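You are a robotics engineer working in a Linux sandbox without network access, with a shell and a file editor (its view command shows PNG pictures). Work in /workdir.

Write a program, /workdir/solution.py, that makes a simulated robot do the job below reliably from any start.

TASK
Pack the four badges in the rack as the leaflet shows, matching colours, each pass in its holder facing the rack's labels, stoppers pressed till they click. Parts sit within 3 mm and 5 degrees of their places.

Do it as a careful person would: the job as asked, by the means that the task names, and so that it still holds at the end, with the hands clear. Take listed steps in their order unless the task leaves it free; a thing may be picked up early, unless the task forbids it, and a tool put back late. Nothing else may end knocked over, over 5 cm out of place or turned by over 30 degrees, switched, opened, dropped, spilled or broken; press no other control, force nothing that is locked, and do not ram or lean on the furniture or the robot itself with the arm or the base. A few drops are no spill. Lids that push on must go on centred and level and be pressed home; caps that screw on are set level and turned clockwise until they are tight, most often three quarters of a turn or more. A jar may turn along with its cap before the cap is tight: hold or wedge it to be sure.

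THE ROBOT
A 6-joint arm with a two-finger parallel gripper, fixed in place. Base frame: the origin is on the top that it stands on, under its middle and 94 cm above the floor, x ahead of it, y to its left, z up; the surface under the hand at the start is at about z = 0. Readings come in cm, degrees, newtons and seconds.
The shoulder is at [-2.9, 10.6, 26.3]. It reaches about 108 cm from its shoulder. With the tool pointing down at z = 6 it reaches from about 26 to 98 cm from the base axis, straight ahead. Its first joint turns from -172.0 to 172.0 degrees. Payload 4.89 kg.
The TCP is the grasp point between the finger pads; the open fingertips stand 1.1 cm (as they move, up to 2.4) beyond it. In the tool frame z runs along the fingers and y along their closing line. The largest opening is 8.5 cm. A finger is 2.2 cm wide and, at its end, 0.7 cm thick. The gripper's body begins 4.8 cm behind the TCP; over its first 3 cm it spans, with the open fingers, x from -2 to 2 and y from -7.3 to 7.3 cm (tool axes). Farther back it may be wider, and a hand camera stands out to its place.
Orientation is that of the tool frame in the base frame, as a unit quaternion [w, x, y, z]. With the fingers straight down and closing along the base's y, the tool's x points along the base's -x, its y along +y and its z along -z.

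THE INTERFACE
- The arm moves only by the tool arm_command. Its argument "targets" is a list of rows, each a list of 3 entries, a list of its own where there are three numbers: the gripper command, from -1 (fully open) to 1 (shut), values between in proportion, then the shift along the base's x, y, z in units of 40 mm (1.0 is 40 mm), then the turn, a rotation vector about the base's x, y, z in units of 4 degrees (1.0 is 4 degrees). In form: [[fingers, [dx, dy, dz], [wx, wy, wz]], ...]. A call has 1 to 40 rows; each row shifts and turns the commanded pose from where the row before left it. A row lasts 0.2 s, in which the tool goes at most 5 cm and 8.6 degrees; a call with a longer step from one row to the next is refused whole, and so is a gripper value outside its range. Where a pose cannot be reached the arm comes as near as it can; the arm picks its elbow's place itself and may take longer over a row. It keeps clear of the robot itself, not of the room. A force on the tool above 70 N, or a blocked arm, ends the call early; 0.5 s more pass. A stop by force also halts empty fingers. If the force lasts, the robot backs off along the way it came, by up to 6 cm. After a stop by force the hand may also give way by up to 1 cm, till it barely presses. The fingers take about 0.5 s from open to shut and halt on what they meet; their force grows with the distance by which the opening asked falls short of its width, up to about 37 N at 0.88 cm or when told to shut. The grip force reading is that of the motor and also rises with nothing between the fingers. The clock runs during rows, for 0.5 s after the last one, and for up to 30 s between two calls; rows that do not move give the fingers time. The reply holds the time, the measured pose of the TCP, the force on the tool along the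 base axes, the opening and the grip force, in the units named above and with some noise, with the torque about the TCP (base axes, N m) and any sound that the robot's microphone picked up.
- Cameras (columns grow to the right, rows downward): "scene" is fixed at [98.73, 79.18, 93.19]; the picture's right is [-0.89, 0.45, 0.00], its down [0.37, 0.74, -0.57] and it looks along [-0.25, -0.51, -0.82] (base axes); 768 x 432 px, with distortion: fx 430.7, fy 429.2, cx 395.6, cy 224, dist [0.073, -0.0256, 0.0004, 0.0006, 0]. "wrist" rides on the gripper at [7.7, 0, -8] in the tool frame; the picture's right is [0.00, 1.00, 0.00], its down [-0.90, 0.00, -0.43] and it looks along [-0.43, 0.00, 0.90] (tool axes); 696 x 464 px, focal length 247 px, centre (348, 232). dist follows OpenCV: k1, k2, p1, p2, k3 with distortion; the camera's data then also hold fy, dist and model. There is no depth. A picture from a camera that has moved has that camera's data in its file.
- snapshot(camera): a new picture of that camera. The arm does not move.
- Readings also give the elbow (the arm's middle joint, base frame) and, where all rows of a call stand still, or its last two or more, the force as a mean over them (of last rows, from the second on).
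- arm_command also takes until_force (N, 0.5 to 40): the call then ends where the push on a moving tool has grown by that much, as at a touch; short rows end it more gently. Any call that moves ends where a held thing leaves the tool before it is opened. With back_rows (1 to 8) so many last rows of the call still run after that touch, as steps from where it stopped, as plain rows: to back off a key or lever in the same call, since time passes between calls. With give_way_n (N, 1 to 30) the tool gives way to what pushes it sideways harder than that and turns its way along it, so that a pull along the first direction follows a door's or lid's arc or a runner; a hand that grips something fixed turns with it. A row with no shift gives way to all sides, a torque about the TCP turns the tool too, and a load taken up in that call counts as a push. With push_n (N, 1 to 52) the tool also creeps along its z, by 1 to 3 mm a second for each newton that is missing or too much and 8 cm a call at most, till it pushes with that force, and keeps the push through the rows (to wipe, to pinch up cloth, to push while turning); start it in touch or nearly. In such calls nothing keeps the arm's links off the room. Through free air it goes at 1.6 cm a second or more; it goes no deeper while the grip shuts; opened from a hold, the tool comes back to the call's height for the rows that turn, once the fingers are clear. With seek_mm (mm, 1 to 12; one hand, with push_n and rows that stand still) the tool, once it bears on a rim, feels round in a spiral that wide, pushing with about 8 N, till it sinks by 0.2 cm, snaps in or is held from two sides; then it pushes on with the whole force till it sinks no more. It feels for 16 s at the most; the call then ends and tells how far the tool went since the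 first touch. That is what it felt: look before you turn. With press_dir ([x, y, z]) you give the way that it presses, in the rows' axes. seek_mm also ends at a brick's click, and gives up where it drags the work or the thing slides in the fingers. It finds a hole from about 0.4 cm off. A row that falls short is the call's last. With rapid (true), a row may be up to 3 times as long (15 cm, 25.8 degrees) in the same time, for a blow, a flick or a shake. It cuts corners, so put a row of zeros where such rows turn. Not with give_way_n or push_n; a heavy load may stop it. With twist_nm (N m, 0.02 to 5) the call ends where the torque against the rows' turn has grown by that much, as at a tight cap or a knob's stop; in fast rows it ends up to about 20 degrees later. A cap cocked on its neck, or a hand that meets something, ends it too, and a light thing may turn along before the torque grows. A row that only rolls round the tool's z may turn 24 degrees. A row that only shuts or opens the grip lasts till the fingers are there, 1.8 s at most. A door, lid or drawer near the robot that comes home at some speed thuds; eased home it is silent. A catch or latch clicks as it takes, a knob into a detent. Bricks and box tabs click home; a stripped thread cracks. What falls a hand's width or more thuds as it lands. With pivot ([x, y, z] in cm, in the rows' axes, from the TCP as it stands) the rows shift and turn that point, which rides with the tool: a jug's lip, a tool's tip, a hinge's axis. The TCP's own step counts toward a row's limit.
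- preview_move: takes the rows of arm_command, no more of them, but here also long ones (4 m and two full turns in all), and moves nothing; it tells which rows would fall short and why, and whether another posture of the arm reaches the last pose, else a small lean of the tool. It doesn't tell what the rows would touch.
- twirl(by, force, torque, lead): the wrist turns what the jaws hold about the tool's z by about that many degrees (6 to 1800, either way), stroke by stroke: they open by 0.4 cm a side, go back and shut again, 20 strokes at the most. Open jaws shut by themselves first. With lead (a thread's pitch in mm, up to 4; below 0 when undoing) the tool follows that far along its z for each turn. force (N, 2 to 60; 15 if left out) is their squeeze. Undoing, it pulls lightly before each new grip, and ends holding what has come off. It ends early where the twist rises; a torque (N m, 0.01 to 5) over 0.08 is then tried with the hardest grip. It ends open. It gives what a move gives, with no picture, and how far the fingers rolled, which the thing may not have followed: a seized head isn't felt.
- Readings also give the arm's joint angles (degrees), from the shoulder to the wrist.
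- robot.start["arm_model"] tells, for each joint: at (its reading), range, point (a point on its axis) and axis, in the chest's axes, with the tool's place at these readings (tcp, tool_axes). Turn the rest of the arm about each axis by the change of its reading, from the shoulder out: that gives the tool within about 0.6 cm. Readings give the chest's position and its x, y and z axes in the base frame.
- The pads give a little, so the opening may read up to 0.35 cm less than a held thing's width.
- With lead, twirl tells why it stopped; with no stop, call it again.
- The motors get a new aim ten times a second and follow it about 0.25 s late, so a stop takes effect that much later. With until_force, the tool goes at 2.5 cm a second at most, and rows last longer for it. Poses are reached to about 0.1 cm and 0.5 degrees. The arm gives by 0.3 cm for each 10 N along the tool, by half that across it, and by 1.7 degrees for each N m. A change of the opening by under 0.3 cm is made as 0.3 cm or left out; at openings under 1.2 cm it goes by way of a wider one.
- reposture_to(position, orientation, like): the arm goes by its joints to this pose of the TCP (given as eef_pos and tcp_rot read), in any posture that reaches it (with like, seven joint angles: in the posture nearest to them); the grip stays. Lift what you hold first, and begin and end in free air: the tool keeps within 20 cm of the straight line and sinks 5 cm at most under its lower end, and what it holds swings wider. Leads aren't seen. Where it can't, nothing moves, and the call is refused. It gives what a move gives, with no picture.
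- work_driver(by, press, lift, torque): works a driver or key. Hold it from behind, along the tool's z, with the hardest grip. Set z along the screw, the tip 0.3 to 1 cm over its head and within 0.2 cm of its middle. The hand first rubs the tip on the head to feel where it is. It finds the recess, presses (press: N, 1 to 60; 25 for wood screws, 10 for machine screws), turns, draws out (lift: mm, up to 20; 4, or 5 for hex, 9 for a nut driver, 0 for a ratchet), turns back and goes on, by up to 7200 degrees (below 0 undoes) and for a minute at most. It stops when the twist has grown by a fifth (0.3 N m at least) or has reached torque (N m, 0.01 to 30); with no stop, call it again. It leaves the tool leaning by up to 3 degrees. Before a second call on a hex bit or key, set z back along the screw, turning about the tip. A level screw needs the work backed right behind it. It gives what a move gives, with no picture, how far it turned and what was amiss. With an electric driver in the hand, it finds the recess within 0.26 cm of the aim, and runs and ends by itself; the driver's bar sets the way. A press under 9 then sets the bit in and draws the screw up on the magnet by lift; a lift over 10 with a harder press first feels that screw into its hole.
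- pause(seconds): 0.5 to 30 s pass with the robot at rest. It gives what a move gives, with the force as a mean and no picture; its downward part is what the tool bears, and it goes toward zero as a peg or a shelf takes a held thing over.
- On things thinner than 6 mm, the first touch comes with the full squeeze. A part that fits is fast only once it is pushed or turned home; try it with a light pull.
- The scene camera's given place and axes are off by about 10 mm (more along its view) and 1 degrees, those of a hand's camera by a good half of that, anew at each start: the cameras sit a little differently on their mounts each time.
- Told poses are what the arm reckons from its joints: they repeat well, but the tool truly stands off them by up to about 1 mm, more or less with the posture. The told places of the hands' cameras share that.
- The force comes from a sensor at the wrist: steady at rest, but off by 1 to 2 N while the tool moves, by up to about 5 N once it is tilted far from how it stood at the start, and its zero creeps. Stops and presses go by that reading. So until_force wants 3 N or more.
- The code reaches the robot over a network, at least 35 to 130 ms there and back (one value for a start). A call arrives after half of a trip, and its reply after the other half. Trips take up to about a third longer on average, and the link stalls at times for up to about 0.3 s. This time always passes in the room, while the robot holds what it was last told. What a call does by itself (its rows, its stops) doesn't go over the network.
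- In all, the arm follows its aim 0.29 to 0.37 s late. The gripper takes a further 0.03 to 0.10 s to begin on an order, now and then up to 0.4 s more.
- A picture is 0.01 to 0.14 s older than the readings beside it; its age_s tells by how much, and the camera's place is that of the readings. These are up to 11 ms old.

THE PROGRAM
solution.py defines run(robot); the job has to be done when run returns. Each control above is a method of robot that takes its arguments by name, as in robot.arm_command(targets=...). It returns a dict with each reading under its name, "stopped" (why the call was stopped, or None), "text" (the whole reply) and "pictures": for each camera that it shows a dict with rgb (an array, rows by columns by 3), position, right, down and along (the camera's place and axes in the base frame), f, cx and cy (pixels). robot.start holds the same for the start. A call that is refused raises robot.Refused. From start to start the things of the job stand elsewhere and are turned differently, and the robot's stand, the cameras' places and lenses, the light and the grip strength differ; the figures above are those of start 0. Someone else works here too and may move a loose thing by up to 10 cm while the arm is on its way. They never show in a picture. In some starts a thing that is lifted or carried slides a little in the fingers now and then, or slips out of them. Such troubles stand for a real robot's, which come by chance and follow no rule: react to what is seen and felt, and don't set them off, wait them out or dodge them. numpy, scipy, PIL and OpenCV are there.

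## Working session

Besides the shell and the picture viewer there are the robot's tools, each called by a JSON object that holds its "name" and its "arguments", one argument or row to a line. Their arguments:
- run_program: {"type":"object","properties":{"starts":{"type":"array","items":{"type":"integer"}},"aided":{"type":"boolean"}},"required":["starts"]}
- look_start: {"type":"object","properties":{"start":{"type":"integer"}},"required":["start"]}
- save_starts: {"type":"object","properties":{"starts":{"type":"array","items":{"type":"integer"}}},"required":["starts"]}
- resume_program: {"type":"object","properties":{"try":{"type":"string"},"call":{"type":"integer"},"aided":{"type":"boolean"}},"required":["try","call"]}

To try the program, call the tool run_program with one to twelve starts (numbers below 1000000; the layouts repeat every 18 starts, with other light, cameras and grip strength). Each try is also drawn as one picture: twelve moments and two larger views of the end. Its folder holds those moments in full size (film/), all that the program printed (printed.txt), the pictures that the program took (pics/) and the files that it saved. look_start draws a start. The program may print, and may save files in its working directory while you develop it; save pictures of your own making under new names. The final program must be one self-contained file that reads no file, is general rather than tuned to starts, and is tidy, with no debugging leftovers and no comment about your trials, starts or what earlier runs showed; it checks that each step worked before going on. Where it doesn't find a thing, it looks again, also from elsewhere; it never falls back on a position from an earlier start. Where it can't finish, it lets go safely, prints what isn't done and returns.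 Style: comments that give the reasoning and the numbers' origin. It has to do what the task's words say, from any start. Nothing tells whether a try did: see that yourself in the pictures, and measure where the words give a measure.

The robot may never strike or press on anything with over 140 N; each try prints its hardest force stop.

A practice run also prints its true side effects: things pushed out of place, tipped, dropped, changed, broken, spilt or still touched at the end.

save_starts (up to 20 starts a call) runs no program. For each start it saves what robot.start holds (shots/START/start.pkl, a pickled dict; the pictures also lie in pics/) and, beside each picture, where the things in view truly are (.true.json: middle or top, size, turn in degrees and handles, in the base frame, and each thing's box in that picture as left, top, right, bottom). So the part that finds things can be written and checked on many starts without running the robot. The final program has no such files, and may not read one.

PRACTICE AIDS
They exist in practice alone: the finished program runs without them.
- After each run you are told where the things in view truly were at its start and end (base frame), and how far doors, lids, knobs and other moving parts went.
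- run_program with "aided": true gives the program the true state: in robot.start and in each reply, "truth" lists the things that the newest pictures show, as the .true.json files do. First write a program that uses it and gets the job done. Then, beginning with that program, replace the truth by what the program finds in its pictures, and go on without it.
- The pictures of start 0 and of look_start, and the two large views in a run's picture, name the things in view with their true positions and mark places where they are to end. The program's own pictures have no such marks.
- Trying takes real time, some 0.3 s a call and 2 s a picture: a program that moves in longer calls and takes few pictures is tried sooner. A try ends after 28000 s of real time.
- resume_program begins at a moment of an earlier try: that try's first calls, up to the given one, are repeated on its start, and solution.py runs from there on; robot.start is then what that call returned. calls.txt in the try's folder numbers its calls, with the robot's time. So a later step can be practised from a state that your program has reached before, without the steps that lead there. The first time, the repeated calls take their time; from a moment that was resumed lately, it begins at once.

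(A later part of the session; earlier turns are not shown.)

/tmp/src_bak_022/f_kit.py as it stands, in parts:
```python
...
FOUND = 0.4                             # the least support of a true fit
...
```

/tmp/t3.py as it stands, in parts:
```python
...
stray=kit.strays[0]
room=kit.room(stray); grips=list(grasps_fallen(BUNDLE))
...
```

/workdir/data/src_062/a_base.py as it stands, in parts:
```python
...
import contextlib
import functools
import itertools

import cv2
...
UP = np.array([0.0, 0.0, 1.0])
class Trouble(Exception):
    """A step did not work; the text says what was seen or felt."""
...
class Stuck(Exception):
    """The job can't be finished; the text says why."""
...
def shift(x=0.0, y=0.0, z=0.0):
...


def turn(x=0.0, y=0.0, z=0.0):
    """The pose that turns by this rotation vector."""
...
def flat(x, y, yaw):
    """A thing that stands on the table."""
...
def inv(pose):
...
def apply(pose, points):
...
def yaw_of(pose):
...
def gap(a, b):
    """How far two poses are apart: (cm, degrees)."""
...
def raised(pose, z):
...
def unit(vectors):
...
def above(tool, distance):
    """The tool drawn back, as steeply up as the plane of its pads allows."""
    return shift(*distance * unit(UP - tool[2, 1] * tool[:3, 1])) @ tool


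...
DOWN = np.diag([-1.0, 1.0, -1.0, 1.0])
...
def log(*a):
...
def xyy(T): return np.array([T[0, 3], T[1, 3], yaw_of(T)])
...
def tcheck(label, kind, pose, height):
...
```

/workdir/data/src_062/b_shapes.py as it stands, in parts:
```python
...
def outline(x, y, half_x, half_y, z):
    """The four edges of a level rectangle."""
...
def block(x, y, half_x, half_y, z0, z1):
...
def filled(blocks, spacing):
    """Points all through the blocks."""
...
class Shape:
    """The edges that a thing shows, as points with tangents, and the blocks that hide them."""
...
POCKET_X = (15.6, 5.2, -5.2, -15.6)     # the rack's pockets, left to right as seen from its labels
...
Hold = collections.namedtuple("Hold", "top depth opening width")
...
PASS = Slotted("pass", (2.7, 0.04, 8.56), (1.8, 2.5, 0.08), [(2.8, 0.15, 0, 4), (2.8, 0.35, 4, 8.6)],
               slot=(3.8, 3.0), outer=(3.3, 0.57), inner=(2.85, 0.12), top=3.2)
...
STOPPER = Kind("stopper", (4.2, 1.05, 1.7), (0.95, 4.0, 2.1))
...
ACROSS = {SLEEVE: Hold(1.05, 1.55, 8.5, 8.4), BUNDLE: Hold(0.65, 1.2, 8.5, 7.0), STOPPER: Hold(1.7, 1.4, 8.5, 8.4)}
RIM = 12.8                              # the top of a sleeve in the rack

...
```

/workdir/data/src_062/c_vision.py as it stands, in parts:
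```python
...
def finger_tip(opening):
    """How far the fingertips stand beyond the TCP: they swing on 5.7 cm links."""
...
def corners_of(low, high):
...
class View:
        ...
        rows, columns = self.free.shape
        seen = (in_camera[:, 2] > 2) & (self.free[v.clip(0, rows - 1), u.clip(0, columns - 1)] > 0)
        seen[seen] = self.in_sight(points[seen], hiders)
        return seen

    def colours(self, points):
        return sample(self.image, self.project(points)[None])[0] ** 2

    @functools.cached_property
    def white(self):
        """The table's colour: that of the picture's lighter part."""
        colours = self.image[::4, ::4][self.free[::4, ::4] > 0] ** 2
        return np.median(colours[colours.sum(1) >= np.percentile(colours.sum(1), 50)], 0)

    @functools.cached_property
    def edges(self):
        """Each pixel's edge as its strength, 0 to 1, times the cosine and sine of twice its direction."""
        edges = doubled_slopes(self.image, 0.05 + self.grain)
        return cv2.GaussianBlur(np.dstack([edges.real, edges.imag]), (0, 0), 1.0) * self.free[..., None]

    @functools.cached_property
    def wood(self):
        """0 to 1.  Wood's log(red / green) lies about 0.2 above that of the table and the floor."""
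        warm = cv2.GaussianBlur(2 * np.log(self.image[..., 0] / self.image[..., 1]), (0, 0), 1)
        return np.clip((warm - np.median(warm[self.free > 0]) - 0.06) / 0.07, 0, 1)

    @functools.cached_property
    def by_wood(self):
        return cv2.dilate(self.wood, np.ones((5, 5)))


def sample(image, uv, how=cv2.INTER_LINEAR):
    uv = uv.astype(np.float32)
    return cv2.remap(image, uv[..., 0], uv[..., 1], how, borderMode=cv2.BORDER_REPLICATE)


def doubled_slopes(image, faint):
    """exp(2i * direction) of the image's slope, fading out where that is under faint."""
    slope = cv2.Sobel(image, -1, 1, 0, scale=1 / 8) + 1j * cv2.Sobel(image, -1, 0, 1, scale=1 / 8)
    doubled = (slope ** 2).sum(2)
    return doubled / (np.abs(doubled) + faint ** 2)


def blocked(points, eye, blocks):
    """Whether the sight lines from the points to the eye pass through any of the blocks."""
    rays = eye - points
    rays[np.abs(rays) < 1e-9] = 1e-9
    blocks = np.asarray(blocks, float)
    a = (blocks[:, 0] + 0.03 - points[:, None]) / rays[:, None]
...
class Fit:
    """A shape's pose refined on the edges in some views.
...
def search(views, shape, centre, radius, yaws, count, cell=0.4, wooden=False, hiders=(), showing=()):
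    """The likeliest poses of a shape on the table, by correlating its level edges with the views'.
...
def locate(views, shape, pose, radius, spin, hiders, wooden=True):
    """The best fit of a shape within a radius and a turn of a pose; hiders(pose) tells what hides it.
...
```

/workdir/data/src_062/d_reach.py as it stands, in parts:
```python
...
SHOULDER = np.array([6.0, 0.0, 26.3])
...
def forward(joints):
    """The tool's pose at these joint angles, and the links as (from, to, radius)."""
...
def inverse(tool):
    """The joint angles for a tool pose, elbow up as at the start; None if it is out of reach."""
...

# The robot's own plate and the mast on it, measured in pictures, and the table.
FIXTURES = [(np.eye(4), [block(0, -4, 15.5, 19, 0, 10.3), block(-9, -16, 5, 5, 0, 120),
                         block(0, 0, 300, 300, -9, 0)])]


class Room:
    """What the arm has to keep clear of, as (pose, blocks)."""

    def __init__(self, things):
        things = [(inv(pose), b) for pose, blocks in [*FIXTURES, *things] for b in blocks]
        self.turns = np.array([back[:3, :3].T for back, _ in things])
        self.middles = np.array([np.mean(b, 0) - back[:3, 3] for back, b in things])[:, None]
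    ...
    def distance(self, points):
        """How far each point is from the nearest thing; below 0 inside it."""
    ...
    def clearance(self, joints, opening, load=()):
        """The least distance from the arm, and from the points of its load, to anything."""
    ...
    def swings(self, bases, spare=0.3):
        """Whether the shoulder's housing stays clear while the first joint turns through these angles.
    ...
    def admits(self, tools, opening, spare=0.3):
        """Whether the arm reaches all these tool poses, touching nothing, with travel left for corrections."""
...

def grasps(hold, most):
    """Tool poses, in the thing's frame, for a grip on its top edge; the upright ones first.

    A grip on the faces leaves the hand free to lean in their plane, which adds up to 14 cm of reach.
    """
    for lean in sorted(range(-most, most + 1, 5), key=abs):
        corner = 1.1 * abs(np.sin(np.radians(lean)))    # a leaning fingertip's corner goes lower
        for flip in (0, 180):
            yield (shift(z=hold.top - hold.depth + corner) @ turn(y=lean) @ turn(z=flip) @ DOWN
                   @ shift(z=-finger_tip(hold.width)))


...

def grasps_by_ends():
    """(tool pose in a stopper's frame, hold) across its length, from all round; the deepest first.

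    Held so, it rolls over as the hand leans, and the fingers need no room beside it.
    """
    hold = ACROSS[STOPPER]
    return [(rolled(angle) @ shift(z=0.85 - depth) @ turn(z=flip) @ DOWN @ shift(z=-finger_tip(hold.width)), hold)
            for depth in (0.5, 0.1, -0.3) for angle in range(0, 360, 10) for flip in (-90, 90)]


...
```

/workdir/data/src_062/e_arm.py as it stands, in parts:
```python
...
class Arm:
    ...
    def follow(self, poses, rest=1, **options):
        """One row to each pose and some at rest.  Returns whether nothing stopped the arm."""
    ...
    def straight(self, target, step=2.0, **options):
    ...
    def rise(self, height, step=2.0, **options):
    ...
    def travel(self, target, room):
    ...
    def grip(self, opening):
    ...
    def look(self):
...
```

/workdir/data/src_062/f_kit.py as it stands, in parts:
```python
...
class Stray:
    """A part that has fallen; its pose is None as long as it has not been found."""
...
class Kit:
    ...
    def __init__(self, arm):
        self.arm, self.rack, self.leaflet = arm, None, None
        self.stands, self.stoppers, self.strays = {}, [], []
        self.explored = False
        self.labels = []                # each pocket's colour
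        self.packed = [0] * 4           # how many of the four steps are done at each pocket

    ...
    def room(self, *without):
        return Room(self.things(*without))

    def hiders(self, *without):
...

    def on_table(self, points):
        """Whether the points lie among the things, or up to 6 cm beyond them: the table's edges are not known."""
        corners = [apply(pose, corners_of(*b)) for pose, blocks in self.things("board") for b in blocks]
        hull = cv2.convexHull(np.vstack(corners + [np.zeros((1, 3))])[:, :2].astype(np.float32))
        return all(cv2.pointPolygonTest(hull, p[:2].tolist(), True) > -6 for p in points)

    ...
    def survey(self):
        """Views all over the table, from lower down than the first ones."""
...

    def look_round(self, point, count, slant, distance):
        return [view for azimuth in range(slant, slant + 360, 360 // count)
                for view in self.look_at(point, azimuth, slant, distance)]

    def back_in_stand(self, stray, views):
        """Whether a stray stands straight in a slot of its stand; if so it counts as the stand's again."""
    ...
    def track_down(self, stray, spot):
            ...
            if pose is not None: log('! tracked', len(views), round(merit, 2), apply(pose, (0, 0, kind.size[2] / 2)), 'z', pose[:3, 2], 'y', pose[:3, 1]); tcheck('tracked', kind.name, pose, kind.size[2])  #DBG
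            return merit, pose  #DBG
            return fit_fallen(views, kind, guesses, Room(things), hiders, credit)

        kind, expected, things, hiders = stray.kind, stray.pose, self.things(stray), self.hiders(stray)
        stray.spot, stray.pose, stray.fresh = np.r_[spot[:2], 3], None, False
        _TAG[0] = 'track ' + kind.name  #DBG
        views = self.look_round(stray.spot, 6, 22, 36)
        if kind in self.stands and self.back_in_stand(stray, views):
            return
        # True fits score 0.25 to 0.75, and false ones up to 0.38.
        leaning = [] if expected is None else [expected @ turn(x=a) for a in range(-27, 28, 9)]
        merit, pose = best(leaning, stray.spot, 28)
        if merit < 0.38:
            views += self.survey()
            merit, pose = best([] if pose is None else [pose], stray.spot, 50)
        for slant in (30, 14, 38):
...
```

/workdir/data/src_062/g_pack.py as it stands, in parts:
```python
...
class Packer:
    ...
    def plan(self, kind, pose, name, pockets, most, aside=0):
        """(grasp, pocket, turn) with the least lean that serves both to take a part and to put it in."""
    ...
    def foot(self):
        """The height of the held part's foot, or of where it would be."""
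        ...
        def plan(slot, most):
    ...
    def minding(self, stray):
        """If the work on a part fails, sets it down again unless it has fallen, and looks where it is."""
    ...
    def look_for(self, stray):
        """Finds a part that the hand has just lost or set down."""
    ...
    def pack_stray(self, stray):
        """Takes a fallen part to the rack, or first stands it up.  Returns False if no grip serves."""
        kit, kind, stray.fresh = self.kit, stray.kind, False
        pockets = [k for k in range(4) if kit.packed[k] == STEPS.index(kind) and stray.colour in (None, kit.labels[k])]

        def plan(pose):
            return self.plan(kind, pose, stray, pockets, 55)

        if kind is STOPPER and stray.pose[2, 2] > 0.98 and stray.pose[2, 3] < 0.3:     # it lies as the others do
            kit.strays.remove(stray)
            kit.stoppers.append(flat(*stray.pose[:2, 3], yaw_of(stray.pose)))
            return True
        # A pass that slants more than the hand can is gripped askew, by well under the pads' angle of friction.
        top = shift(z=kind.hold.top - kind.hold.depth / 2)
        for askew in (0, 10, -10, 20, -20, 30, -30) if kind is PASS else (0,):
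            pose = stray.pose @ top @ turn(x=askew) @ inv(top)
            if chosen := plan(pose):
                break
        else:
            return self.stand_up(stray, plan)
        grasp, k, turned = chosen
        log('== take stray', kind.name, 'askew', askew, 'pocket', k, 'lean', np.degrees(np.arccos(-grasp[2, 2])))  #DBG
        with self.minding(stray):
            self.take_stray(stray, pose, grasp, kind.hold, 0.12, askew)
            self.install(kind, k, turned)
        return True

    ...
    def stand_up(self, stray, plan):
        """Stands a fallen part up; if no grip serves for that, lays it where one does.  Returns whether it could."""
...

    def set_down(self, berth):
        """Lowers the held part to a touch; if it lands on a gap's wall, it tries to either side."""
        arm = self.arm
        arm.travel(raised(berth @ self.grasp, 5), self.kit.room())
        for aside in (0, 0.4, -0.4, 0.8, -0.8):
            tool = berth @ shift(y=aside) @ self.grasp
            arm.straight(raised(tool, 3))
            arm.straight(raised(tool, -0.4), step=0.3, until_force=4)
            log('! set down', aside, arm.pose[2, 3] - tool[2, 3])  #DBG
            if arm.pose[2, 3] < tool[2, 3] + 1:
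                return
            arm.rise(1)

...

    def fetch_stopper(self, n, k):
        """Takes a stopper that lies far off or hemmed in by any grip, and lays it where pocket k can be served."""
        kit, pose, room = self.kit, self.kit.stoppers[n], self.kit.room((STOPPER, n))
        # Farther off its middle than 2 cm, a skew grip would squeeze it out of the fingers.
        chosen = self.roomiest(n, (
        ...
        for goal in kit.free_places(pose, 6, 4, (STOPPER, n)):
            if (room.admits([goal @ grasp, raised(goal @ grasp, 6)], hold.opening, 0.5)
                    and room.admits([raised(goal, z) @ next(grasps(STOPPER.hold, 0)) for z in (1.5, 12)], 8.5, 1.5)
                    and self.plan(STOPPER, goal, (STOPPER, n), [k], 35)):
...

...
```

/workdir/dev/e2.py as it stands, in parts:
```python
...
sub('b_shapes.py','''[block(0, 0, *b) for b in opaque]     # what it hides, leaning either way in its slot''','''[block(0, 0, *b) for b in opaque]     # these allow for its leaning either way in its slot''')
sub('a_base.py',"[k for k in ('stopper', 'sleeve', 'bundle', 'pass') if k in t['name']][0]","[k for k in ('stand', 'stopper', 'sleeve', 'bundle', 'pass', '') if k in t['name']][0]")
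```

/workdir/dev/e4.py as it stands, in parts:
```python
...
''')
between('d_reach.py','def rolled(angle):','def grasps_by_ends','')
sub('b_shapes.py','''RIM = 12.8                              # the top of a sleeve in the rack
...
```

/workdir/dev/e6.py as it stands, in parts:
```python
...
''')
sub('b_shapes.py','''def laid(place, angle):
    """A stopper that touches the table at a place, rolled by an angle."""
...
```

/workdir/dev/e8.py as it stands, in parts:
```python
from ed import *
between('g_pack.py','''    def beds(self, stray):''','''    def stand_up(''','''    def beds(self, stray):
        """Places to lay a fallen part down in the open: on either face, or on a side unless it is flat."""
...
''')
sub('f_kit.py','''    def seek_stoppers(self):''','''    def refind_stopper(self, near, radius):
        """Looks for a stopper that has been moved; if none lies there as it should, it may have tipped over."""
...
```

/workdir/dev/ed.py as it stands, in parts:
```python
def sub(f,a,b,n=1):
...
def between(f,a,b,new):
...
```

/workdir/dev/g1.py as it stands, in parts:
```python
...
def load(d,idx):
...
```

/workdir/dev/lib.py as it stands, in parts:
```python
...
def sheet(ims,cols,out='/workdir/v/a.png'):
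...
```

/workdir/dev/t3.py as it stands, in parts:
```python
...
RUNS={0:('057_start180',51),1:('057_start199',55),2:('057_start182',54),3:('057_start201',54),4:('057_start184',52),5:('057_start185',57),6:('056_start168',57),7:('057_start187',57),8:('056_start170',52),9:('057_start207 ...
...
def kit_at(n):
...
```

View /workdir/v/a.png

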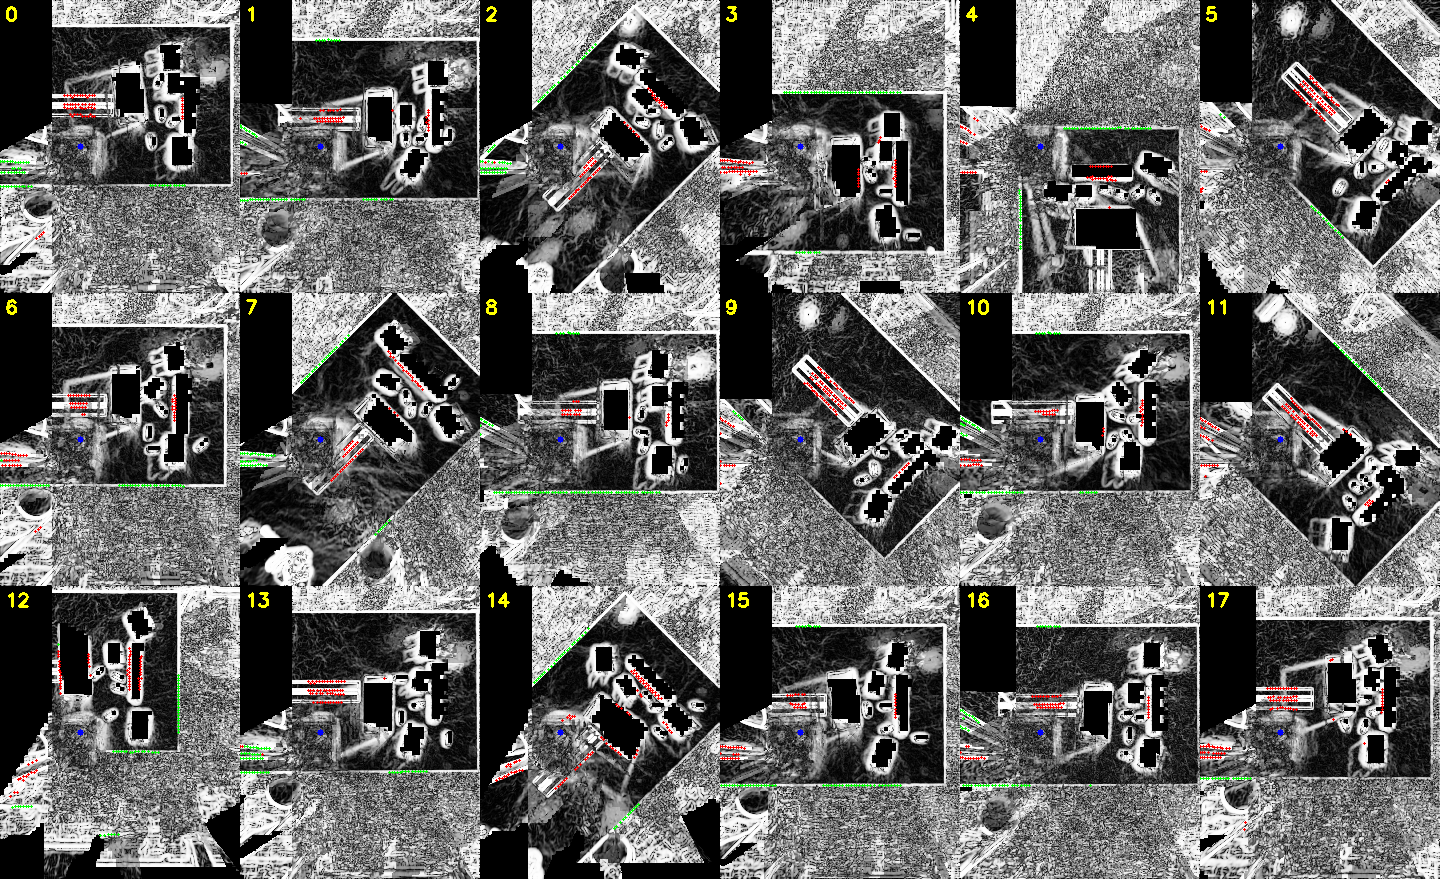

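```bash
cd /workdir/dev; cat > e1.py <<'E'
from ed import sub
sub('a_base.py','import functools\n','import functools\nimport heapq\n')
sub('a_base.py','''    """The tool drawn back, as steeply up as the plane of its pads allows."""
    return shift(*distance * unit(UP - tool[2, 1] * tool[:3, 1])) @ tool''',
'''    """The tool drawn back, as steeply up as the plane of its pads allows; if that is level, straight back."""
    return shift(*distance * unit(UP - tool[2, 1] * tool[:3, 1] - 1e-6 * tool[:3, 2])) @ tool''')
sub('b_shapes.py','''RIM = 12.8   ''','''LYING = Shape(outline(0, 0, 2.7, 4.28, 0.08), spacing=0.3)      # a pass on the table, from its middle; y is to its top
BRINK = Shape([((-15, 0, 0), (15, 0, 0))])                      # a stretch of the table's edge; y points off the table
RIM = 12.8   ''')
sub('d_reach.py','''# The robot's own plate and the mast on it, measured in pictures, and the table.
FIXTURES = [(np.eye(4), [block(0, -4, 15.5, 19, 0, 10.3), block(-9, -16, 5, 5, 0, 120),
                         block(0, 0, 300, 300, -9, 0)])]


class Room:
    """What the arm has to keep clear of, as (pose, blocks)."""

    def __init__(self, things):
        things = [(inv(pose), b) for pose, blocks in [*FIXTURES, *things] for b in blocks]
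''','''# The robot's own plate and the mast on it, measured in pictures.
PLATE = np.eye(4), [block(0, -4, 15.5, 19, 0, 10.3), block(-9, -16, 5, 5, 0, 120)]


class Room:
    """What the arm has to keep clear of, as (pose, blocks).  The table is endless unless its edge is given."""

    def __init__(self, things, brink=None):
        # Beyond the edge the arm goes no more than 10 cm down, which keeps it above any seat.
        table = (shift(y=300) if brink is None else brink,
                 [block(0, -300, 300, 300, -9, 0), block(0, 0, 300, 300, -30, -10)])
        things = [(inv(pose), b) for pose, blocks in [PLATE, table, *things] for b in blocks]
''')
sub('d_reach.py','''def grasps(hold, most):''','''def grasps(hold, most, step=5):''')
sub('d_reach.py','''sorted(range(-most, most + 1, 5), key=abs)''','''sorted(range(-most, most + 1, step), key=abs)''')
sub('f_kit.py','''        self.arm, self.rack, self.leaflet = arm, None, None
''','''        self.arm, self.rack, self.leaflet = arm, None, None
        self.brink = None               # the table's edge, where a pass is taken over it
''')
sub('f_kit.py','return Room(self.things(*without))','return Room(self.things(*without), self.brink)')
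sub('f_kit.py','''    def on_table(self, points):
        """Whether the points lie among the things, or up to 6 cm beyond them: the table's edges are not known."""
        corners = [apply(pose, corners_of(*b)) for pose, blocks in self.things("board") for b in blocks]
        hull = cv2.convexHull(np.vstack(corners + [np.zeros((1, 3))])[:, :2].astype(np.float32))
''','''    def corners(self):
        """Points that are sure to be over the table: the things' corners and the robot's foot."""
        return np.vstack([(0, 0, 0), *(apply(pose, corners_of(*b)) for pose, blocks in self.things("board") for b in blocks)])

    def on_table(self, points):
        """Whether the points lie among the things, or up to 6 cm beyond them."""
        hull = cv2.convexHull(self.corners()[:, :2].astype(np.float32))
''')
sub('f_kit.py','''    def look_round(self, point''','''    def find_brinks(self, near):
        """Stretches of the table's edge, the nearest first: long lines at its height with all things to one side."""
        _TAG[0] = 'brink'  #DBG
        views, corners, brinks = self.survey(), self.corners(), []
        # The edge scores 0.95 or more, the carpet's grain less than 0.7.
        for score, pose in search(views, BRINK, near, 80, range(0, 180, 2), 400, 0.5, hiders=self.hiders()):
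            if score > 0.85:
                pose = Fit(views, BRINK, pose @ turn(z=180 * (inv(pose)[1, 3] > 0)), (0, 1, 0, 0, 0, 3)).pose
                if apply(inv(pose), corners)[:, 1].max() < 1:
                    brinks.append(pose)
        return sorted(brinks, key=lambda brink: np.linalg.norm(brink[:3, 3] - near))

    def look_round(self, point''')
E
cat ed.py; python e1.py; cat > t4.py <<'E'
from t3 import *
import lib; lib.log=lambda *a:None
out={}
for n in range(18):
    k,v=kit_at(n); V=[x for x in load(RUNS[n][0],range(0,22)) if x.tag=='survey']; k.survey=lambda:V
    P=Packer.__new__(Packer); P.kit=k; P.arm=k.arm; k.arm.joints=np.zeros(6); k.stands[PASS].parts={}; s=Stray(PASS,'blue'); k.strays=[s]
    t0=time.time(); B=k.find_brinks(k.stands[PASS].pose[:3,3]); t1=time.time(); row=[]; out[n]=B
    for b in B[:60:3]:
        k.brink=b; r=''
        for face in (0,180):
            pose=b@shift(0,-1.5,0.2)@turn(y=face)@turn(x=-90)@shift(z=-4.28)
            top = shift(z=PASS.hold.top - PASS.hold.depth / 2)
            for askew in (0,10,-10,20,-20):
                c=P.plan(PASS,pose@top@turn(x=askew)@inv(top),s,[0 if face else 3],55)
                if c: r+=f'{askew}/{np.degrees(np.arccos(-c[0][2,2])):.0f} '; break
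            else: r+='- '
        row.append(f'({b[0,3]:.0f},{b[1,3]:.0f},{yaw_of(b):.1f}) {r}')
    print(n,len(B),f'{t1-t0:.0f}s {time.time()-t1:.0f}s',*[r for r in row if '- -' not in r][:7],sum('- -' in r for r in row))
pickle.dump(out,open('brinks.pkl','wb'))
E
python t4.py
```

```text
def sub(f,a,b,n=1):
    f='/workdir/src/'+f; t=open(f).read(); assert t.count(a)>=1,(f,a); assert n==0 or t.count(a)==1,('many',f,a); open(f,'w').write(t.replace(a,b))
def between(f,a,b,new):
    f='/workdir/src/'+f; t=open(f).read(); i=t.index(a); j=t.index(b,i); open(f,'w').write(t[:i]+new+t[j:])
0 119 2s 3s 20
1 84 2s 2s 20
2 102 2s 2s (12,61,45.0) 10/10 -10/10  19
3 99 2s 2s (61,40,0.3) 20/10 -20/10  (59,40,0.3) 20/5 -20/5  (52,40,0.2) 10/5 -10/5  (43,40,-0.2) 0/5 0/5  (38,40,-0.2) 0/0 0/0  (33,40,-0.1) 0/0 0/0  14
4 56 2s 2s (31,13,-0.1) 0/0 0/0  (28,13,-0.2) 0/0 0/0  (39,13,-0.0) 0/0 0/0  (41,13,0.0) 0/0 0/0  (45,13,0.0) 0/0 0/0  (52,13,0.1) 0/5 0/5  (58,13,0.1) 0/10 0/10  11
5 101 2s 2s 20
6 119 2s 2s 20
7 67 1s 2s (9,66,44.9) 20/10 -  (2,59,45.0) 0/20 -20/0  (-4,52,45.0) 0/10 -10/0  (-6,51,45.0) 0/5 0/5  16
8 124 2s 2s 20
9 81 2s 2s 20
10 94 2s 2s 20
11 75 2s 2s 20
12 91 1s 4s 20
13 112 2s 2s 20
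14 68 1s 2s (11,67,44.8) 20/15 -20/15  (7,63,44.8) 20/5 -20/5  (3,59,44.8) 0/20 0/20  (-2,55,44.8) 0/15 0/15  (-4,52,44.8) 0/10 0/10  (-12,44,44.8) 0/15 0/15  14
15 112 2s 2s 20
16 68 2s 2s 20
17 73 2s 2s 20
```

```bash
cd /workdir/dev; cat > t5.py <<'E'
from t3 import *
B=pickle.load(open('brinks.pkl','rb'))
for n in (0,12):
  k,v=kit_at(n); k.stands[PASS].parts={}
  for b in B[n][:60:8]:
    k.brink=b; room=k.room(); pose=b@shift(0,-1.5,0.2)@turn(x=-90)@shift(z=-4.28); print(xyy(b))
    for g in list(grasps(PASS.hold,30,30))[::2]:
        t=pose@g; q=inverse(t)
        if q is None: print('   none'); continue
        T,L=forward(q); print('   ',q.round(0),round(room.clearance(q,2.5),1),[round(float(room.distance(np.linspace(a,c,9)).min()-r),1) for a,c,r in L], room.swings([q[0]]), inverse(raised(t,10.5)) is not None)
E
python t5.py
```

```text
[67.91 90.18  0.22]
   none
   none
   none
[73.41 90.2   0.21]
   none
   none
   none
[77.91 90.21  0.19]
   none
   none
   none
[81.91 90.23  0.2 ]
   none
   none
   none
[87.41 90.25  0.24]
   none
   none
   none
[113.79  68.37 -90.29]
   none
   none
   none
[95.91 90.28  0.19]
   none
   none
   none
[99.91 90.29  0.13]
   none
   none
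   none
[-15.56  53.88  92.79]
    [122.  77.  55.  42. 150.  90.] -0.9 [-0.9, 9.2, 7.4, 7.0, 12.7, 6.2, 6.2] False True
   none
    [116.  96.  11.  17. 127.  90.] 0.5 [0.5, 3.6, 0.6, 0.9, 11.0, 6.2, 6.2] False True
[-14.81  38.37  92.72]
    [130.  66.  82.  58. 143.  90.] -2.3 [-2.3, 15.9, 15.0, 11.3, 13.7, 6.2, 6.2] False True
   none
    [121.  72.  65.  48. 122.  90.] -0.6 [-0.6, 10.2, 9.1, 6.5, 9.4, 6.2, 6.2] False True
[ 17.83 105.2    0.1 ]
   none
   none
   none
[ 73.96  54.37 -90.21]
   none
   none
   none
[  8.33 105.19  -0.04]
   none
   none
   none
[ 74.02  71.37 -90.22]
   none
   none
   none
[ 48.83 105.13  -0.06]
   none
   none
   none
[ 73.9   31.87 -90.1 ]
   none
   none
   none
```

```bash
cd /workdir/dev; sed -i 's/for b in B\[:60:3\]/for b in B[::2]/; s/\[:7\]/[:6]/' t4.py; python t4.py
```

```text
0 119 2s 6s (68,-30,-179.8) 0/20 0/20  (66,-30,-179.8) 0/15 0/15  (74,-30,-179.8) 10/25 -10/25  (60,-30,-179.9) 0/5 0/5  (58,-30,-179.9) 0/5 0/5  (83,-30,180.0) 20/25 -20/25  54
1 84 2s 5s 42
2 102 2s 6s (18,68,45.0) 20/10 -20/10  (15,64,45.0) 20/0 -20/0  (12,61,45.0) 10/10 -10/10  (10,60,44.9) 0/15 0/15  (9,58,44.9) 0/10 0/10  (7,56,44.8) 0/10 0/10  38
3 99 2s 6s (59,40,0.3) 20/5 -20/5  (57,40,0.3) 20/5 -20/5  (55,40,0.3) 10/10 -10/10  (52,40,0.2) 10/5 -10/5  (50,40,0.2) 0/15 0/15  (47,40,-0.1) 0/10 0/10  33
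4 56 3s 3s (31,13,-0.1) 0/0 0/0  (33,13,-0.1) 0/0 0/0  (37,13,-0.0) 0/0 0/0  (39,13,-0.0) 0/0 0/0  (24,13,-0.1) 0/0 0/0  (45,13,0.0) 0/0 0/0  14
5 101 2s 7s (36,-58,135.0) 0/25 0/5  (32,-54,135.2) 0/25 0/0  (39,-61,134.8) 10/25 0/10  (41,-63,134.7) 20/25 0/15  (26,-48,135.0) 0/25 0/0  (25,-46,134.8) 0/25 0/0  44
6 119 2s 6s (55,-35,179.9) 0/10 0/10  (51,-35,179.9) 0/5 0/5  (49,-35,179.9) 0/0 0/0  (47,-35,179.9) 0/0 0/0  (45,-35,179.9) 0/0 0/0  (43,-35,179.9) 0/0 0/0  46
7 67 1s 4s (-8,48,45.0) 10/5 -10/5  (-13,44,45.0) 0/15 0/15  32
8 124 2s 6s (72,-40,180.0) 10/35 -10/35  (76,-40,-179.9) 20/35 -20/35  (58,-40,179.9) 0/25 0/25  (56,-40,180.0) 0/20 0/20  (46,-40,-179.8) 0/10 0/10  (44,-40,-179.8) 0/5 0/5  54
9 81 2s 5s 41
10 94 2s 5s (42,-40,-180.0) 0/0 0/0  (36,-40,-179.9) 0/0 0/0  (32,-40,-179.8) 0/0 0/0  (30,-40,-179.7) 0/0 0/0  43
11 75 2s 4s 38
12 91 1s 9s (35,-15,179.7) 0/0 0/0  45
13 112 2s 6s (75,-30,-179.6) 10/25 -10/25  (71,-30,-179.7) 0/25 0/25  (69,-30,-179.7) 0/20 0/20  (66,-30,-179.7) 0/15 0/15  (64,-30,-179.7) 0/15 0/15  (62,-30,-179.7) 0/15 0/10  48
14 68 1s 4s (0,57,44.8) 0/15 0/15  (-2,55,44.8) 0/15 0/15  (-4,52,44.8) 0/10 0/10  (-6,50,44.8) 10/0 -10/0  (-8,49,44.8) 0/0 0/0  (-12,44,44.8) 0/15 0/15  27
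15 112 2s 5s (56,-40,-179.8) 0/25 0/25  (58,-40,-179.9) 0/25 0/25  (60,-40,-179.9) 0/30 0/30  (62,-40,-179.9) 0/30 0/30  (66,-40,-179.9) 0/35 0/35  (43,-40,-179.8) 0/5 0/5  46
16 68 2s 4s 34
17 73 2s 4s 37
```

```bash
cd /workdir/dev; python - <<'E'
from ed import sub
sub('f_kit.py','search(views, BRINK, near, 80, range(0, 180, 2), 400, 0.5, hiders=self.hiders())','search(views, BRINK, SHOULDER, 85, range(0, 180, 2), 600, 0.5, hiders=self.hiders())')
sub('f_kit.py','if score > 0.85:','if score > 0.8:')
E
sed -i 's/\[:6\]/[:4]/' t4.py; python t4.py
```

```text
0 83 2s 4s (68,-30,-179.7) 0/20 0/20  (66,-30,-179.8) 0/15 0/15  (64,-30,-179.8) 0/15 0/15  (62,-30,-179.9) 0/10 0/10  32
1 90 2s 7s (53,-40,-180.0) 0/20 0/20  (48,-40,179.9) 0/10 0/10  (39,-40,-179.7) 0/0 0/0  (37,-40,-179.7) 0/0 0/0  37
2 95 2s 6s (12,61,45.0) 10/10 -10/10  (7,56,44.8) 0/10 0/10  (3,53,44.7) 0/0 0/0  (-2,48,44.7) 0/0 0/0  41
3 69 2s 3s (62,40,0.4) 20/10 -20/10  (52,40,0.2) 10/5 -10/5  (40,40,-0.2) 0/0 0/0  (36,40,-0.2) 0/0 0/0  19
4 61 2s 4s (33,13,-0.1) 0/0 0/0  (35,13,-0.0) 0/0 0/0  (37,13,-0.0) 0/0 0/0  (39,13,0.0) 0/0 0/0  18
5 26 2s 6s (37,-58,135.0) 0/25 0/5  (32,-54,135.2) 0/25 0/0  (39,-61,134.8) 10/25 0/10  (29,-50,135.0) 0/25 0/0  3
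6 108 2s 5s (52,-35,179.9) 0/5 0/5  (50,-35,179.9) 0/0 0/0  (48,-35,179.9) 0/0 0/0  (46,-35,179.9) 0/0 0/0  39
7 72 2s 7s (8,64,44.9) 20/10 -  (5,61,45.0) 10/15 -20/0  (2,58,45.0) 0/20 -20/0  (-3,54,45.0) 0/10 -10/0  29
8 113 4s 8s (72,-40,180.0) 10/35 -10/35  (70,-40,180.0) 10/35 -10/35  (77,-40,-179.9) 20/35 -20/35  (62,-40,179.9) 0/30 0/30  36
9 8 3s 1s 4
10 98 4s 8s (46,-40,-179.9) 0/10 0/10  (43,-40,-180.0) 0/5 0/5  (41,-40,-180.0) 0/0 0/0  (36,-40,-179.9) 0/0 0/0  38
11 40 5s 3s 20
12 46 3s 9s (31,-15,179.7) 0/0 0/0  (35,-15,179.7) 0/0 0/0  (40,-15,179.7) 0/0 0/0  20
13 85 3s 8s (73,-30,-179.6) 0/30 0/30  (71,-30,-179.7) 0/25 0/25  (70,-30,-179.7) 0/20 0/20  (66,-30,-179.7) 0/15 0/15  33
14 29 2s 3s (11,67,44.8) 20/15 -20/15  (9,66,44.8) 20/10 -20/10  (7,63,44.8) 20/5 -20/5  (0,57,44.8) 0/15 0/15  7
15 89 4s 6s (52,-40,-179.8) 0/20 0/20  (50,-40,-179.8) 0/15 0/15  (48,-40,-179.8) 0/15 0/15  (46,-40,-179.7) 0/10 0/10  23
16 79 3s 8s (41,-40,-180.0) 0/0 0/0  (38,-40,-179.9) 0/0 0/0  (-10,-40,-179.8) 0/5 0/5  (-14,-40,-179.9) - 0/10  35
17 33 3s 3s 17
```

```bash
cd /workdir/dev; cat > t6.py <<'E'
from t3 import *
for n in (1,9,11,12,16,17,5,0):
    k,v=kit_at(n); V=[x for x in load(RUNS[n][0],range(0,22)) if x.tag=='survey']; C=k.corners()
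    for cell,cnt in ((0.5,600),(1.0,600)):
        F=search(V,BRINK,SHOULDER,85,range(0,180,1),cnt,cell,hiders=k.hiders()); G=[]
        for s,p in F:
            p=p@turn(z=180*(inv(p)[1,3]>0))
            if apply(inv(p),C)[:,1].max()<1.5 and p[1,3]<-10 and p[0,3]>15: G.append((round(float(s),2),*xyy(p).round().astype(int).tolist()))
        print(n,cell,round(float(F[-1][0]),2),len(G),*G[::max(1,len(G)//5)])
E
python t6.py
```

```text
1 0.5 0.47 31 (0.86, 46, -40, 180) (0.82, 36, -40, 180) (0.78, 56, -40, 180) (0.73, 22, -40, 180) (0.71, 80, -40, 180) (0.69, 16, -40, 180)
1 1.0 0.56 33 (0.89, 46, -40, 178) (0.86, 52, -40, 179) (0.82, 34, -40, 179) (0.79, 68, -40, 179) (0.78, 30, -40, 180) (0.72, 20, -40, 179)
9 0.5 0.45 19 (0.74, 20, -48, 135) (0.73, 24, -52, 135) (0.71, 26, -54, 135) (0.7, 44, -72, 135) (0.69, 40, -68, 135) (0.66, 32, -60, 135) (0.64, 34, -62, 135)
9 1.0 0.52 16 (0.76, 21, -49, 135) (0.74, 23, -51, 135) (0.7, 46, -73, 135) (0.69, 29, -57, 135) (0.66, 38, -65, 135) (0.65, 33, -60, 135)
11 0.5 0.5 7 (0.72, 16, -72, 135) (0.69, 17, -73, 135) (0.67, 19, -75, 135) (0.63, 21, -77, 135) (0.59, 22, -78, 135) (0.58, 24, -80, 135) (0.55, 26, -82, 135)
11 1.0 0.6 6 (0.76, 17, -73, 133) (0.74, 20, -76, 135) (0.7, 22, -78, 133) (0.67, 24, -80, 135) (0.65, 19, -74, 135) (0.65, 26, -82, 136)
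12 0.5 0.42 67 (0.84, 35, -14, 180) (0.76, 50, -14, 179) (0.64, 32, -76, -175) (0.53, 27, -72, 178) (0.46, 17, -76, 179) (0.42, 18, -62, -177)
12 1.0 0.48 59 (0.84, 37, -15, -179) (0.77, 52, -14, -179) (0.63, 16, -72, 177) (0.59, 29, -74, 168) (0.54, 18, -77, -176) (0.5, 19, -15, -178)
16 0.5 0.45 28 (0.8, 38, -40, 180) (0.78, 28, -40, 180) (0.76, 26, -40, 180) (0.68, 52, -40, 180) (0.57, 62, -40, 179) (0.49, 68, -40, 180)
16 1.0 0.54 27 (0.83, 40, -40, -179) (0.8, 32, -40, 180) (0.77, 24, -40, 179) (0.71, 48, -40, 180) (0.63, 58, -40, 180) (0.56, 81, -40, 180)
17 0.5 0.47 31 (0.72, 36, -35, 180) (0.7, 50, -35, 180) (0.68, 58, -35, 180) (0.66, 60, -35, 180) (0.63, 64, -35, 180) (0.59, 68, -35, 180)
17 1.0 0.55 32 (0.75, 35, -35, 179) (0.7, 52, -35, 179) (0.69, 57, -35, 179) (0.66, 19, -35, 179) (0.65, 78, -35, 179) (0.6, 68, -35, 179)
5 0.5 0.48 24 (0.93, 32, -54, 135) (0.92, 29, -50, 135) (0.92, 38, -60, 135) (0.91, 24, -46, 135) (0.89, 23, -44, 135) (0.84, 18, -40, 135)
5 1.0 0.57 31 (0.93, 37, -58, 135) (0.92, 42, -63, 135) (0.89, 46, -67, 135) (0.79, 17, -38, 135) (0.73, 31, -54, 135) (0.59, 17, -40, 135)
0 0.5 0.46 36 (0.9, 85, -30, 180) (0.88, 68, -30, 180) (0.86, 54, -30, 180) (0.77, 40, -30, 180) (0.6, 26, -30, 180) (0.47, 18, -30, 180)
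0 1.0 0.55 30 (0.89, 82, -30, 180) (0.88, 68, -29, 179) (0.87, 60, -29, 179) (0.83, 48, -29, 179) (0.75, 36, -29, 179)
```

```bash
cd /workdir/dev; cat > e2.py <<'E'
from ed import sub, between
between('f_kit.py','    def find_brinks','    def look_round','''    def find_brinks(self):
        """Stretches of the table's edge: long lines at its height that have all things on one side."""
        _TAG[0] = 'brink'  #DBG
        views, brinks = self.survey(), []
        for score, pose in search(views, BRINK, SHOULDER, 85, range(180), 600, 0.5, hiders=self.hiders()):
            if score > 0.55:            # the edge scores 0.6 to 1, the floor's grain about 0.45
                pose = Fit(views, BRINK, pose @ turn(z=180 * (inv(pose)[1, 3] > 0)), (0, 1, 0, 0, 0, 3)).pose
                # What lies beyond a clearer edge belongs to other furniture.
                if (apply(inv(pose), self.corners())[:, 1].max() < 1
                        and all((inv(brink) @ pose)[1, 3] < 3 for brink in brinks)):
                    brinks.append(pose)
        return brinks

    def feel_brink(self):
        """Comes at the table's edge from outside, just below its top.  Corrects its place, or returns False."""
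        arm, room, tips = self.arm, Room(self.things()), DOWN @ shift(z=-finger_tip(0))
        for tool in (self.brink @ shift(0, 3.5, -0.8) @ turn(z=side) @ tips for side in (90, -90)):
            if room.admits([raised(tool, 2), raised(tool, 6)], 0, 1):
                arm.grip(0)
                arm.travel(raised(tool, 6), room)
                felt = (arm.straight(tool, 0.3, until_force=4)
                        and not arm.straight(shift(*-4 * self.brink[:3, 1]) @ tool, 0.15, until_force=4))
                off = (inv(self.brink) @ arm.pose)[1, 3] - 1.1      # half a finger's width
                log('! felt brink', felt, off, arm.pose[:3, 3])  #DBG
                arm.straight(raised(tool, 6))
                self.brink = self.brink @ shift(y=off)
                return felt and abs(off) < 1
        return False

''')
sub('f_kit.py','''        if kind in self.stands and self.back_in_stand(stray, views):''',
'''        lay = expected is not None and abs(expected[2, 2]) < 0.5     # then it can't have got up by itself
        if kind in self.stands and not lay and self.back_in_stand(stray, views):''')
sub('d_reach.py','''def grasps_by_ends():''','''@functools.cache
def pushes():
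    """(tool pose, opening) with the fingertips 0.4 cm over a lying pass.  Only 6 cm apart can they turn it."""
    return [(turn(z=skew) @ grasp, opening) for opening, skew in ((6, 0), (0, 0), (0, 90), (0, 45), (0, 135))
            for grasp in grasps(Hold(0.5, 0, opening, opening), 30, 15)]


def covered(room, pose, margin):
    """The share of a lying pass, grown by a margin, that is in or on the room's things."""
    points = apply(pose, filled([block(0, 0, 2.25 + margin, 3.83 + margin, 0, 0)], 1.0)) * (1, 1, 0)
    return np.mean([room.distance(points + z * UP) < 0.45 for z in (0.5, 1.7)])


def way_to_brink(start, goal, fixed, loose):
    """The poses that take a lying pass to a goal at the table's edge, by an A* search; [] if there are none.

    It never gets deeper among the fixed things than it was, and keeps off the loose ones if it can.
    """
    def pose_at(node):
        return start @ shift(1.5 * node[0], 1.5 * node[1]) @ turn(z=15 * node[2])

    @functools.cache
    def handy(node, turning):
        return any(fixed.admits([pose_at(node) @ push], opening) for push, opening in pushes() if opening or not turning)

    steps = [(x, y, 0) for x in (-1, 0, 1) for y in (-1, 0, 1) if x or y] + [(0, 0, -1), (0, 0, 1)]
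    queue, done = [(0, 0, 1, [(0, 0, 0)])], set()
    while queue and len(done) < 6000:
        _, cost, deepest, way = heapq.heappop(queue)
        node, pose = way[-1], pose_at(way[-1])
        if node in done:
            continue
        done.add(node)
        left = inv(goal) @ pose
        x, y, yaw = *left[:2, 3], yaw_of(left)
        if abs(x) < 1.5 and y > -5 and abs(yaw) < 10:       # from here it goes straight out
            return [pose_at(node) for node in way[1:]] + [between(pose, goal, t) for t in (0.25, 0.5, 0.75, 1)]
        depth = covered(fixed, pose, -0.15)
        if depth > deepest or way[1:] and y > -3 or not handy((*node[:2], 0), False):
            continue
        price = 1 + 10 * covered(fixed, pose, 1.5) + 20 * (covered(loose, pose, 0.5) > 0)
        for step in steps if depth == 0 and handy(node, True) else steps[:-2]:
            ahead, spent = tuple(map(sum, zip(node, step))), cost + price * np.linalg.norm(step)
            left = inv(goal) @ pose_at(ahead)
            to_go = np.hypot(left[0, 3], left[1, 3] + 4) + abs(yaw_of(left)) / 12
            heapq.heappush(queue, (spent + to_go, spent, depth, [*way, ahead]))
    return []


def grasps_by_ends():''')
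sub('g_pack.py','''            return self.stand_up(stray, plan)
''','''            return self.stand_up(stray, plan) or kind is PASS and self.slide_to_brink(stray, plan, pockets[0])
''')
sub('g_pack.py','''    def set_down(self, berth):''','''    def way_out(self, stray, pose):
        """The way of a lying pass to where it juts 2.8 cm over the edge, with its middle still 1.5 cm inside."""
        kit = self.kit
        fixed = kit.room(stray, *((STOPPER, n) for n in range(len(kit.stoppers))))
        loose = Room([(stopper, [STOPPER.body]) for stopper in kit.stoppers])
        return way_to_brink(pose, kit.brink @ shift(y=-1.5), fixed, loose)

    def choose_brink(self, stray, pose, good):
        """Settles on the nearest edge that a pass can be slid to and that is good; returns whether there is one."""
        kit, tried = self.kit, []
        kit.brinks = kit.brinks or kit.find_brinks()
        for kit.brink in sorted(kit.brinks, key=lambda brink: gap(brink, pose)[0]):
            if (len(tried) < 4 and all(gap(kit.brink, other)[0] > 12 for other in tried)
                    and all(good(kit.brink @ shift(x, -1.5)) for x in (0, -2, 2))):
                tried.append(kit.brink)
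                log('! brink', xyy(kit.brink))  #DBG
                if self.way_out(stray, pose) and kit.feel_brink():
                    return True
        kit.brink = None
        return False

    def slide_to_brink(self, stray, plan, k):
        """Slides a pass that lies too flat for any grip part way over the table's edge, to be taken by its faces.

        Returns whether it got on.  The pass lags behind the fingertips, so it is seen anew after each stroke.
        """
        kit, (x, y, z) = self.kit, apply(stray.pose, (0, 0, PASS.size[2] / 2))
        pose = flat(x, y, np.degrees(np.arctan2(*stray.pose[1::-1, 2])) - 90)
        propped = z > 0.35              # then the first stroke only draws it off what it rests on
        # The grip is aimed 0.15 high, so that it lifts the pass rather than bend it over the edge.
        own = shift(z=0.2) @ turn(y=180 * (stray.pose[2, 1] > 0)) @ turn(x=-90) @ shift(z=-PASS.size[2] / 2)
        if (kit.stands[PASS].parts or abs(stray.pose[2, 1]) < 0.7
                or not self.choose_brink(stray, raised(pose, z * propped), lambda place: plan(place @ own))):
            return False
        for _ in range(24):
            left = inv(kit.brink @ shift(y=-1.5)) @ pose
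            if abs(left[0, 3]) < 1.5 and abs(left[1, 3]) < 0.35 and abs(yaw_of(left)) < 5:
                stray.fresh = True
                return True
            way = self.way_out(stray, raised(pose, z * propped))
            bars = [n for n, stopper in enumerate(kit.stoppers)
                    if any(covered(Room([(stopper, [STOPPER.body])]), step, 0.3) for step in way)]
            if bars:
                self.fetch_stopper(bars[0], k, keep_off=way)
                continue
            with self.minding(stray):
                pose = self.stroke(stray, [raised(pose, z * propped), *way], propped)
            fit = locate([self.arm.look()], LYING, flat(*pose[:2, 3], yaw_of(pose)), 3, 12,
                         lambda _: kit.hiders(stray), wooden=False)
            log('! stroke', xyy(pose), xyy(inv(pose) @ fit.pose), fit.support); tcheck('slid', 'pass', fit.pose @ own, PASS.size[2])  #DBG
            pose, stray.pose = fit.pose, fit.pose @ own
            if propped or fit.support < FOUND:
                break
        self.look_for(stray)
        return True

    def stroke(self, stray, way, propped):
        """Takes a lying pass along a way, for as far as one hold of the fingertips serves; returns where that ends."""
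        arm, room = self.arm, self.kit.room(stray)
        for last, (push, opening) in itertools.product(range(min(len(way) - 1, 8), 0, -1), pushes()):
            tools = [pose @ push for pose in way[:last + 1]]
            fitting = not propped if opening else gap(way[0], way[last])[1] < 5
            if fitting and room.admits([raised(tools[0], 6), *tools, raised(tools[-1], 8)], opening):
                break
        else:
            raise Stuck("a pass lies flat where it can't be slid to the table's edge")
        log('== stroke', last, opening, 'lean', np.degrees(np.arccos(-push[2, 2])))  #DBG
        arm.grip(opening)
        arm.travel(raised(tools[0], 6), room)
        if arm.straight(raised(tools[0], -1.2), step=0.3, until_force=4) or gap(arm.pose, tools[0])[0] > 1.2:
            raise Trouble("the fingertips did not come down on the pass")
        arm.follow([], rest=4, push_n=8, press_dir=[0, 0, -1])
        sunk = arm.aim[2, 3] - tools[0][2, 3]
        arm.follow([raised(between(a, b, t), sunk) for a, b in itertools.pairwise(tools) for t in (0.5, 1)],
                   push_n=8, press_dir=[0, 0, -1])
        reached = arm.pose @ inv(push)
        arm.rise(8)
        return reached

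    def set_down(self, berth):''')
sub('g_pack.py','''    def fetch_stopper(self, n, k):
        """Takes a stopper that lies far off or hemmed in by any grip, and lays it where pocket k can be served."""''',
'''    def fetch_stopper(self, n, k, keep_off=()):
        """Takes a stopper that is far off, hemmed in or in the way, and lays it where pocket k can be served."""''')
sub('g_pack.py','''            if (room.admits([goal @ grasp, raised(goal @ grasp, 6)], hold.opening, 0.5)
''','''            if (all(gap(goal, other)[0] > 11 for other in keep_off)
                    and room.admits([goal @ grasp, raised(goal @ grasp, 6)], hold.opening, 0.5)
''')
sub('f_kit.py','''        self.brink = None               # the table's edge, where a pass is taken over it
''','''        self.brinks, self.brink = [], None      # stretches of the table's edge, and the one that a pass is slid to
''')
E
python e2.py; cat > t7.py <<'E'
from t3 import *
import lib; lib.log=lambda *a:None
rng=np.random.default_rng(int(sys.argv[1])); ims=[]
for n in range(18):
    k,v=kit_at(n); V=[x for x in load(RUNS[n][0],range(0,22)) if x.tag=='survey']; k.survey=lambda:V; k.feel_brink=lambda:True
    P=Packer.__new__(Packer); P.kit=k; P.arm=k.arm; k.arm.joints=np.zeros(6); k.stands[PASS].parts={}; s=Stray(PASS,'blue'); k.strays=[s]
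    own=shift(z=0.2)@turn(x=-90)@shift(z=-4.28); im=np.full((300,280,3),255,np.uint8)
    px=lambda p:np.int32((p[...,:2]*(1,-1)+(25,100))*1.5*np.array([1.35,1]))
    px=lambda p:np.int32((p[...,:2]*(1,-1)+(20,85))*2*np.array([1,1])*0.9)
    for p,bl in k.things('board'):
        for b in bl: cv2.fillConvexPoly(im,cv2.convexHull(px(apply(p,corners_of(*b)))),(90,120,160))
    res=[]
    for trial in range(3):
        while True:
            c=between(k.stands[PASS].pose,k.rack@shift(rng.choice(POCKET_X)),rng.random())[:2,3]+rng.normal(0,5,2); pose=flat(*c,rng.uniform(0,360))
            if covered(k.room(s),pose,0)==0: break
        t0=time.time(); ok=P.choose_brink(s,pose,lambda pl:P.plan(PASS,pl@own,s,[trial],55)); t1=time.time()
        way=P.way_out(s,pose) if ok else []; col=[(255,0,0),(0,160,0),(0,0,255)][trial]
        bars=sum(any(covered(Room([(st,[STOPPER.body])]),w,0.3) for w in way) for st in k.stoppers)
        res.append(f'{len(way)}{"b"*bars} {t1-t0:.0f}s/{time.time()-t1:.0f}s')
        for w in [pose]+way[3::4]: cv2.polylines(im,[px(apply(w,corners_of(*block(0,0,2.7,4.28,0,0))[[0,2,6,4]]))],True,col,2 if w is pose else 1)
    for b in k.brinks: cv2.circle(im,tuple(px(b[:3,3]).tolist()),1,(0,0,0),-1)
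    cv2.circle(im,tuple(px(np.zeros(3)).tolist()),4,(0,0,0),-1); cv2.putText(im,str(n),(5,20),0,.6,(0,0,0),2); ims.append(im[:,:250]); print(n,len(k.brinks),res,flush=True)
sheet(ims,6)
E
timeout 570 python t7.py 0
```

```text
0 42 ['0 4s/0s', '0 0s/0s', '0 0s/0s']
1 78 ['0 81s/0s', '0 83s/0s', '0 76s/0s']
2 61 ['84 28s/24s', '42 0s/0s', '32 0s/0s']
```

```bash
cd /workdir/dev; cat > t8.py <<'E'
from t3 import *
import lib, cProfile, pstats; lib.log=lambda *a:None
ims=[]
for n in (0,1,2,3):
    k,v=kit_at(n); k.stands[PASS].parts={}; s=Stray(PASS,'blue'); k.strays=[s]; room=k.room(s)
    im=np.full((200*2,140*2,3),255,np.uint8); t0=time.time()
    for x in range(-20,120,3):
        for y in range(-90,110,3):
            if np.hypot(x,y)<105:
                ok=next((i for i,(p,o) in enumerate(pushes()) if room.admits([flat(x,y,yaw_of(k.rack))@p],o)),None)
                if ok is not None: cv2.rectangle(im,((x+20)*2-3,(110-y)*2-3),((x+20)*2+3,(110-y)*2+3),(150,255,150) if ok<10 else (255,200,150),-1)
    px=lambda p:np.int32((p[...,:2]*(1,-1)+(20,110))*2)
    for p,bl in k.things():
        for b in bl: cv2.polylines(im,[cv2.convexHull(px(apply(p,corners_of(*b))))],True,(40,60,120))
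    cv2.circle(im,(40,220),4,(0,0,0),-1); ims.append(im); print(time.time()-t0, k.packed)
sheet(ims,4)
pose=flat(60,0,0)
for f in (lambda:covered(room,pose,0),lambda:room.admits([pose@pushes()[0][0]],6)):
    t0=time.time(); [f() for _ in range(100)]; print((time.time()-t0)*10,'ms',len(room.turns))
E
timeout 570 python t8.py
```

```text
32.3983199596405 [2, 2, 2, 2]
30.240432262420654 [2, 2, 2, 2]
30.284281492233276 [2, 2, 2, 2]
47.6252076625824 [2, 2, 2, 2]
0.797119140625 ms 83
2.358994483947754 ms 83
```

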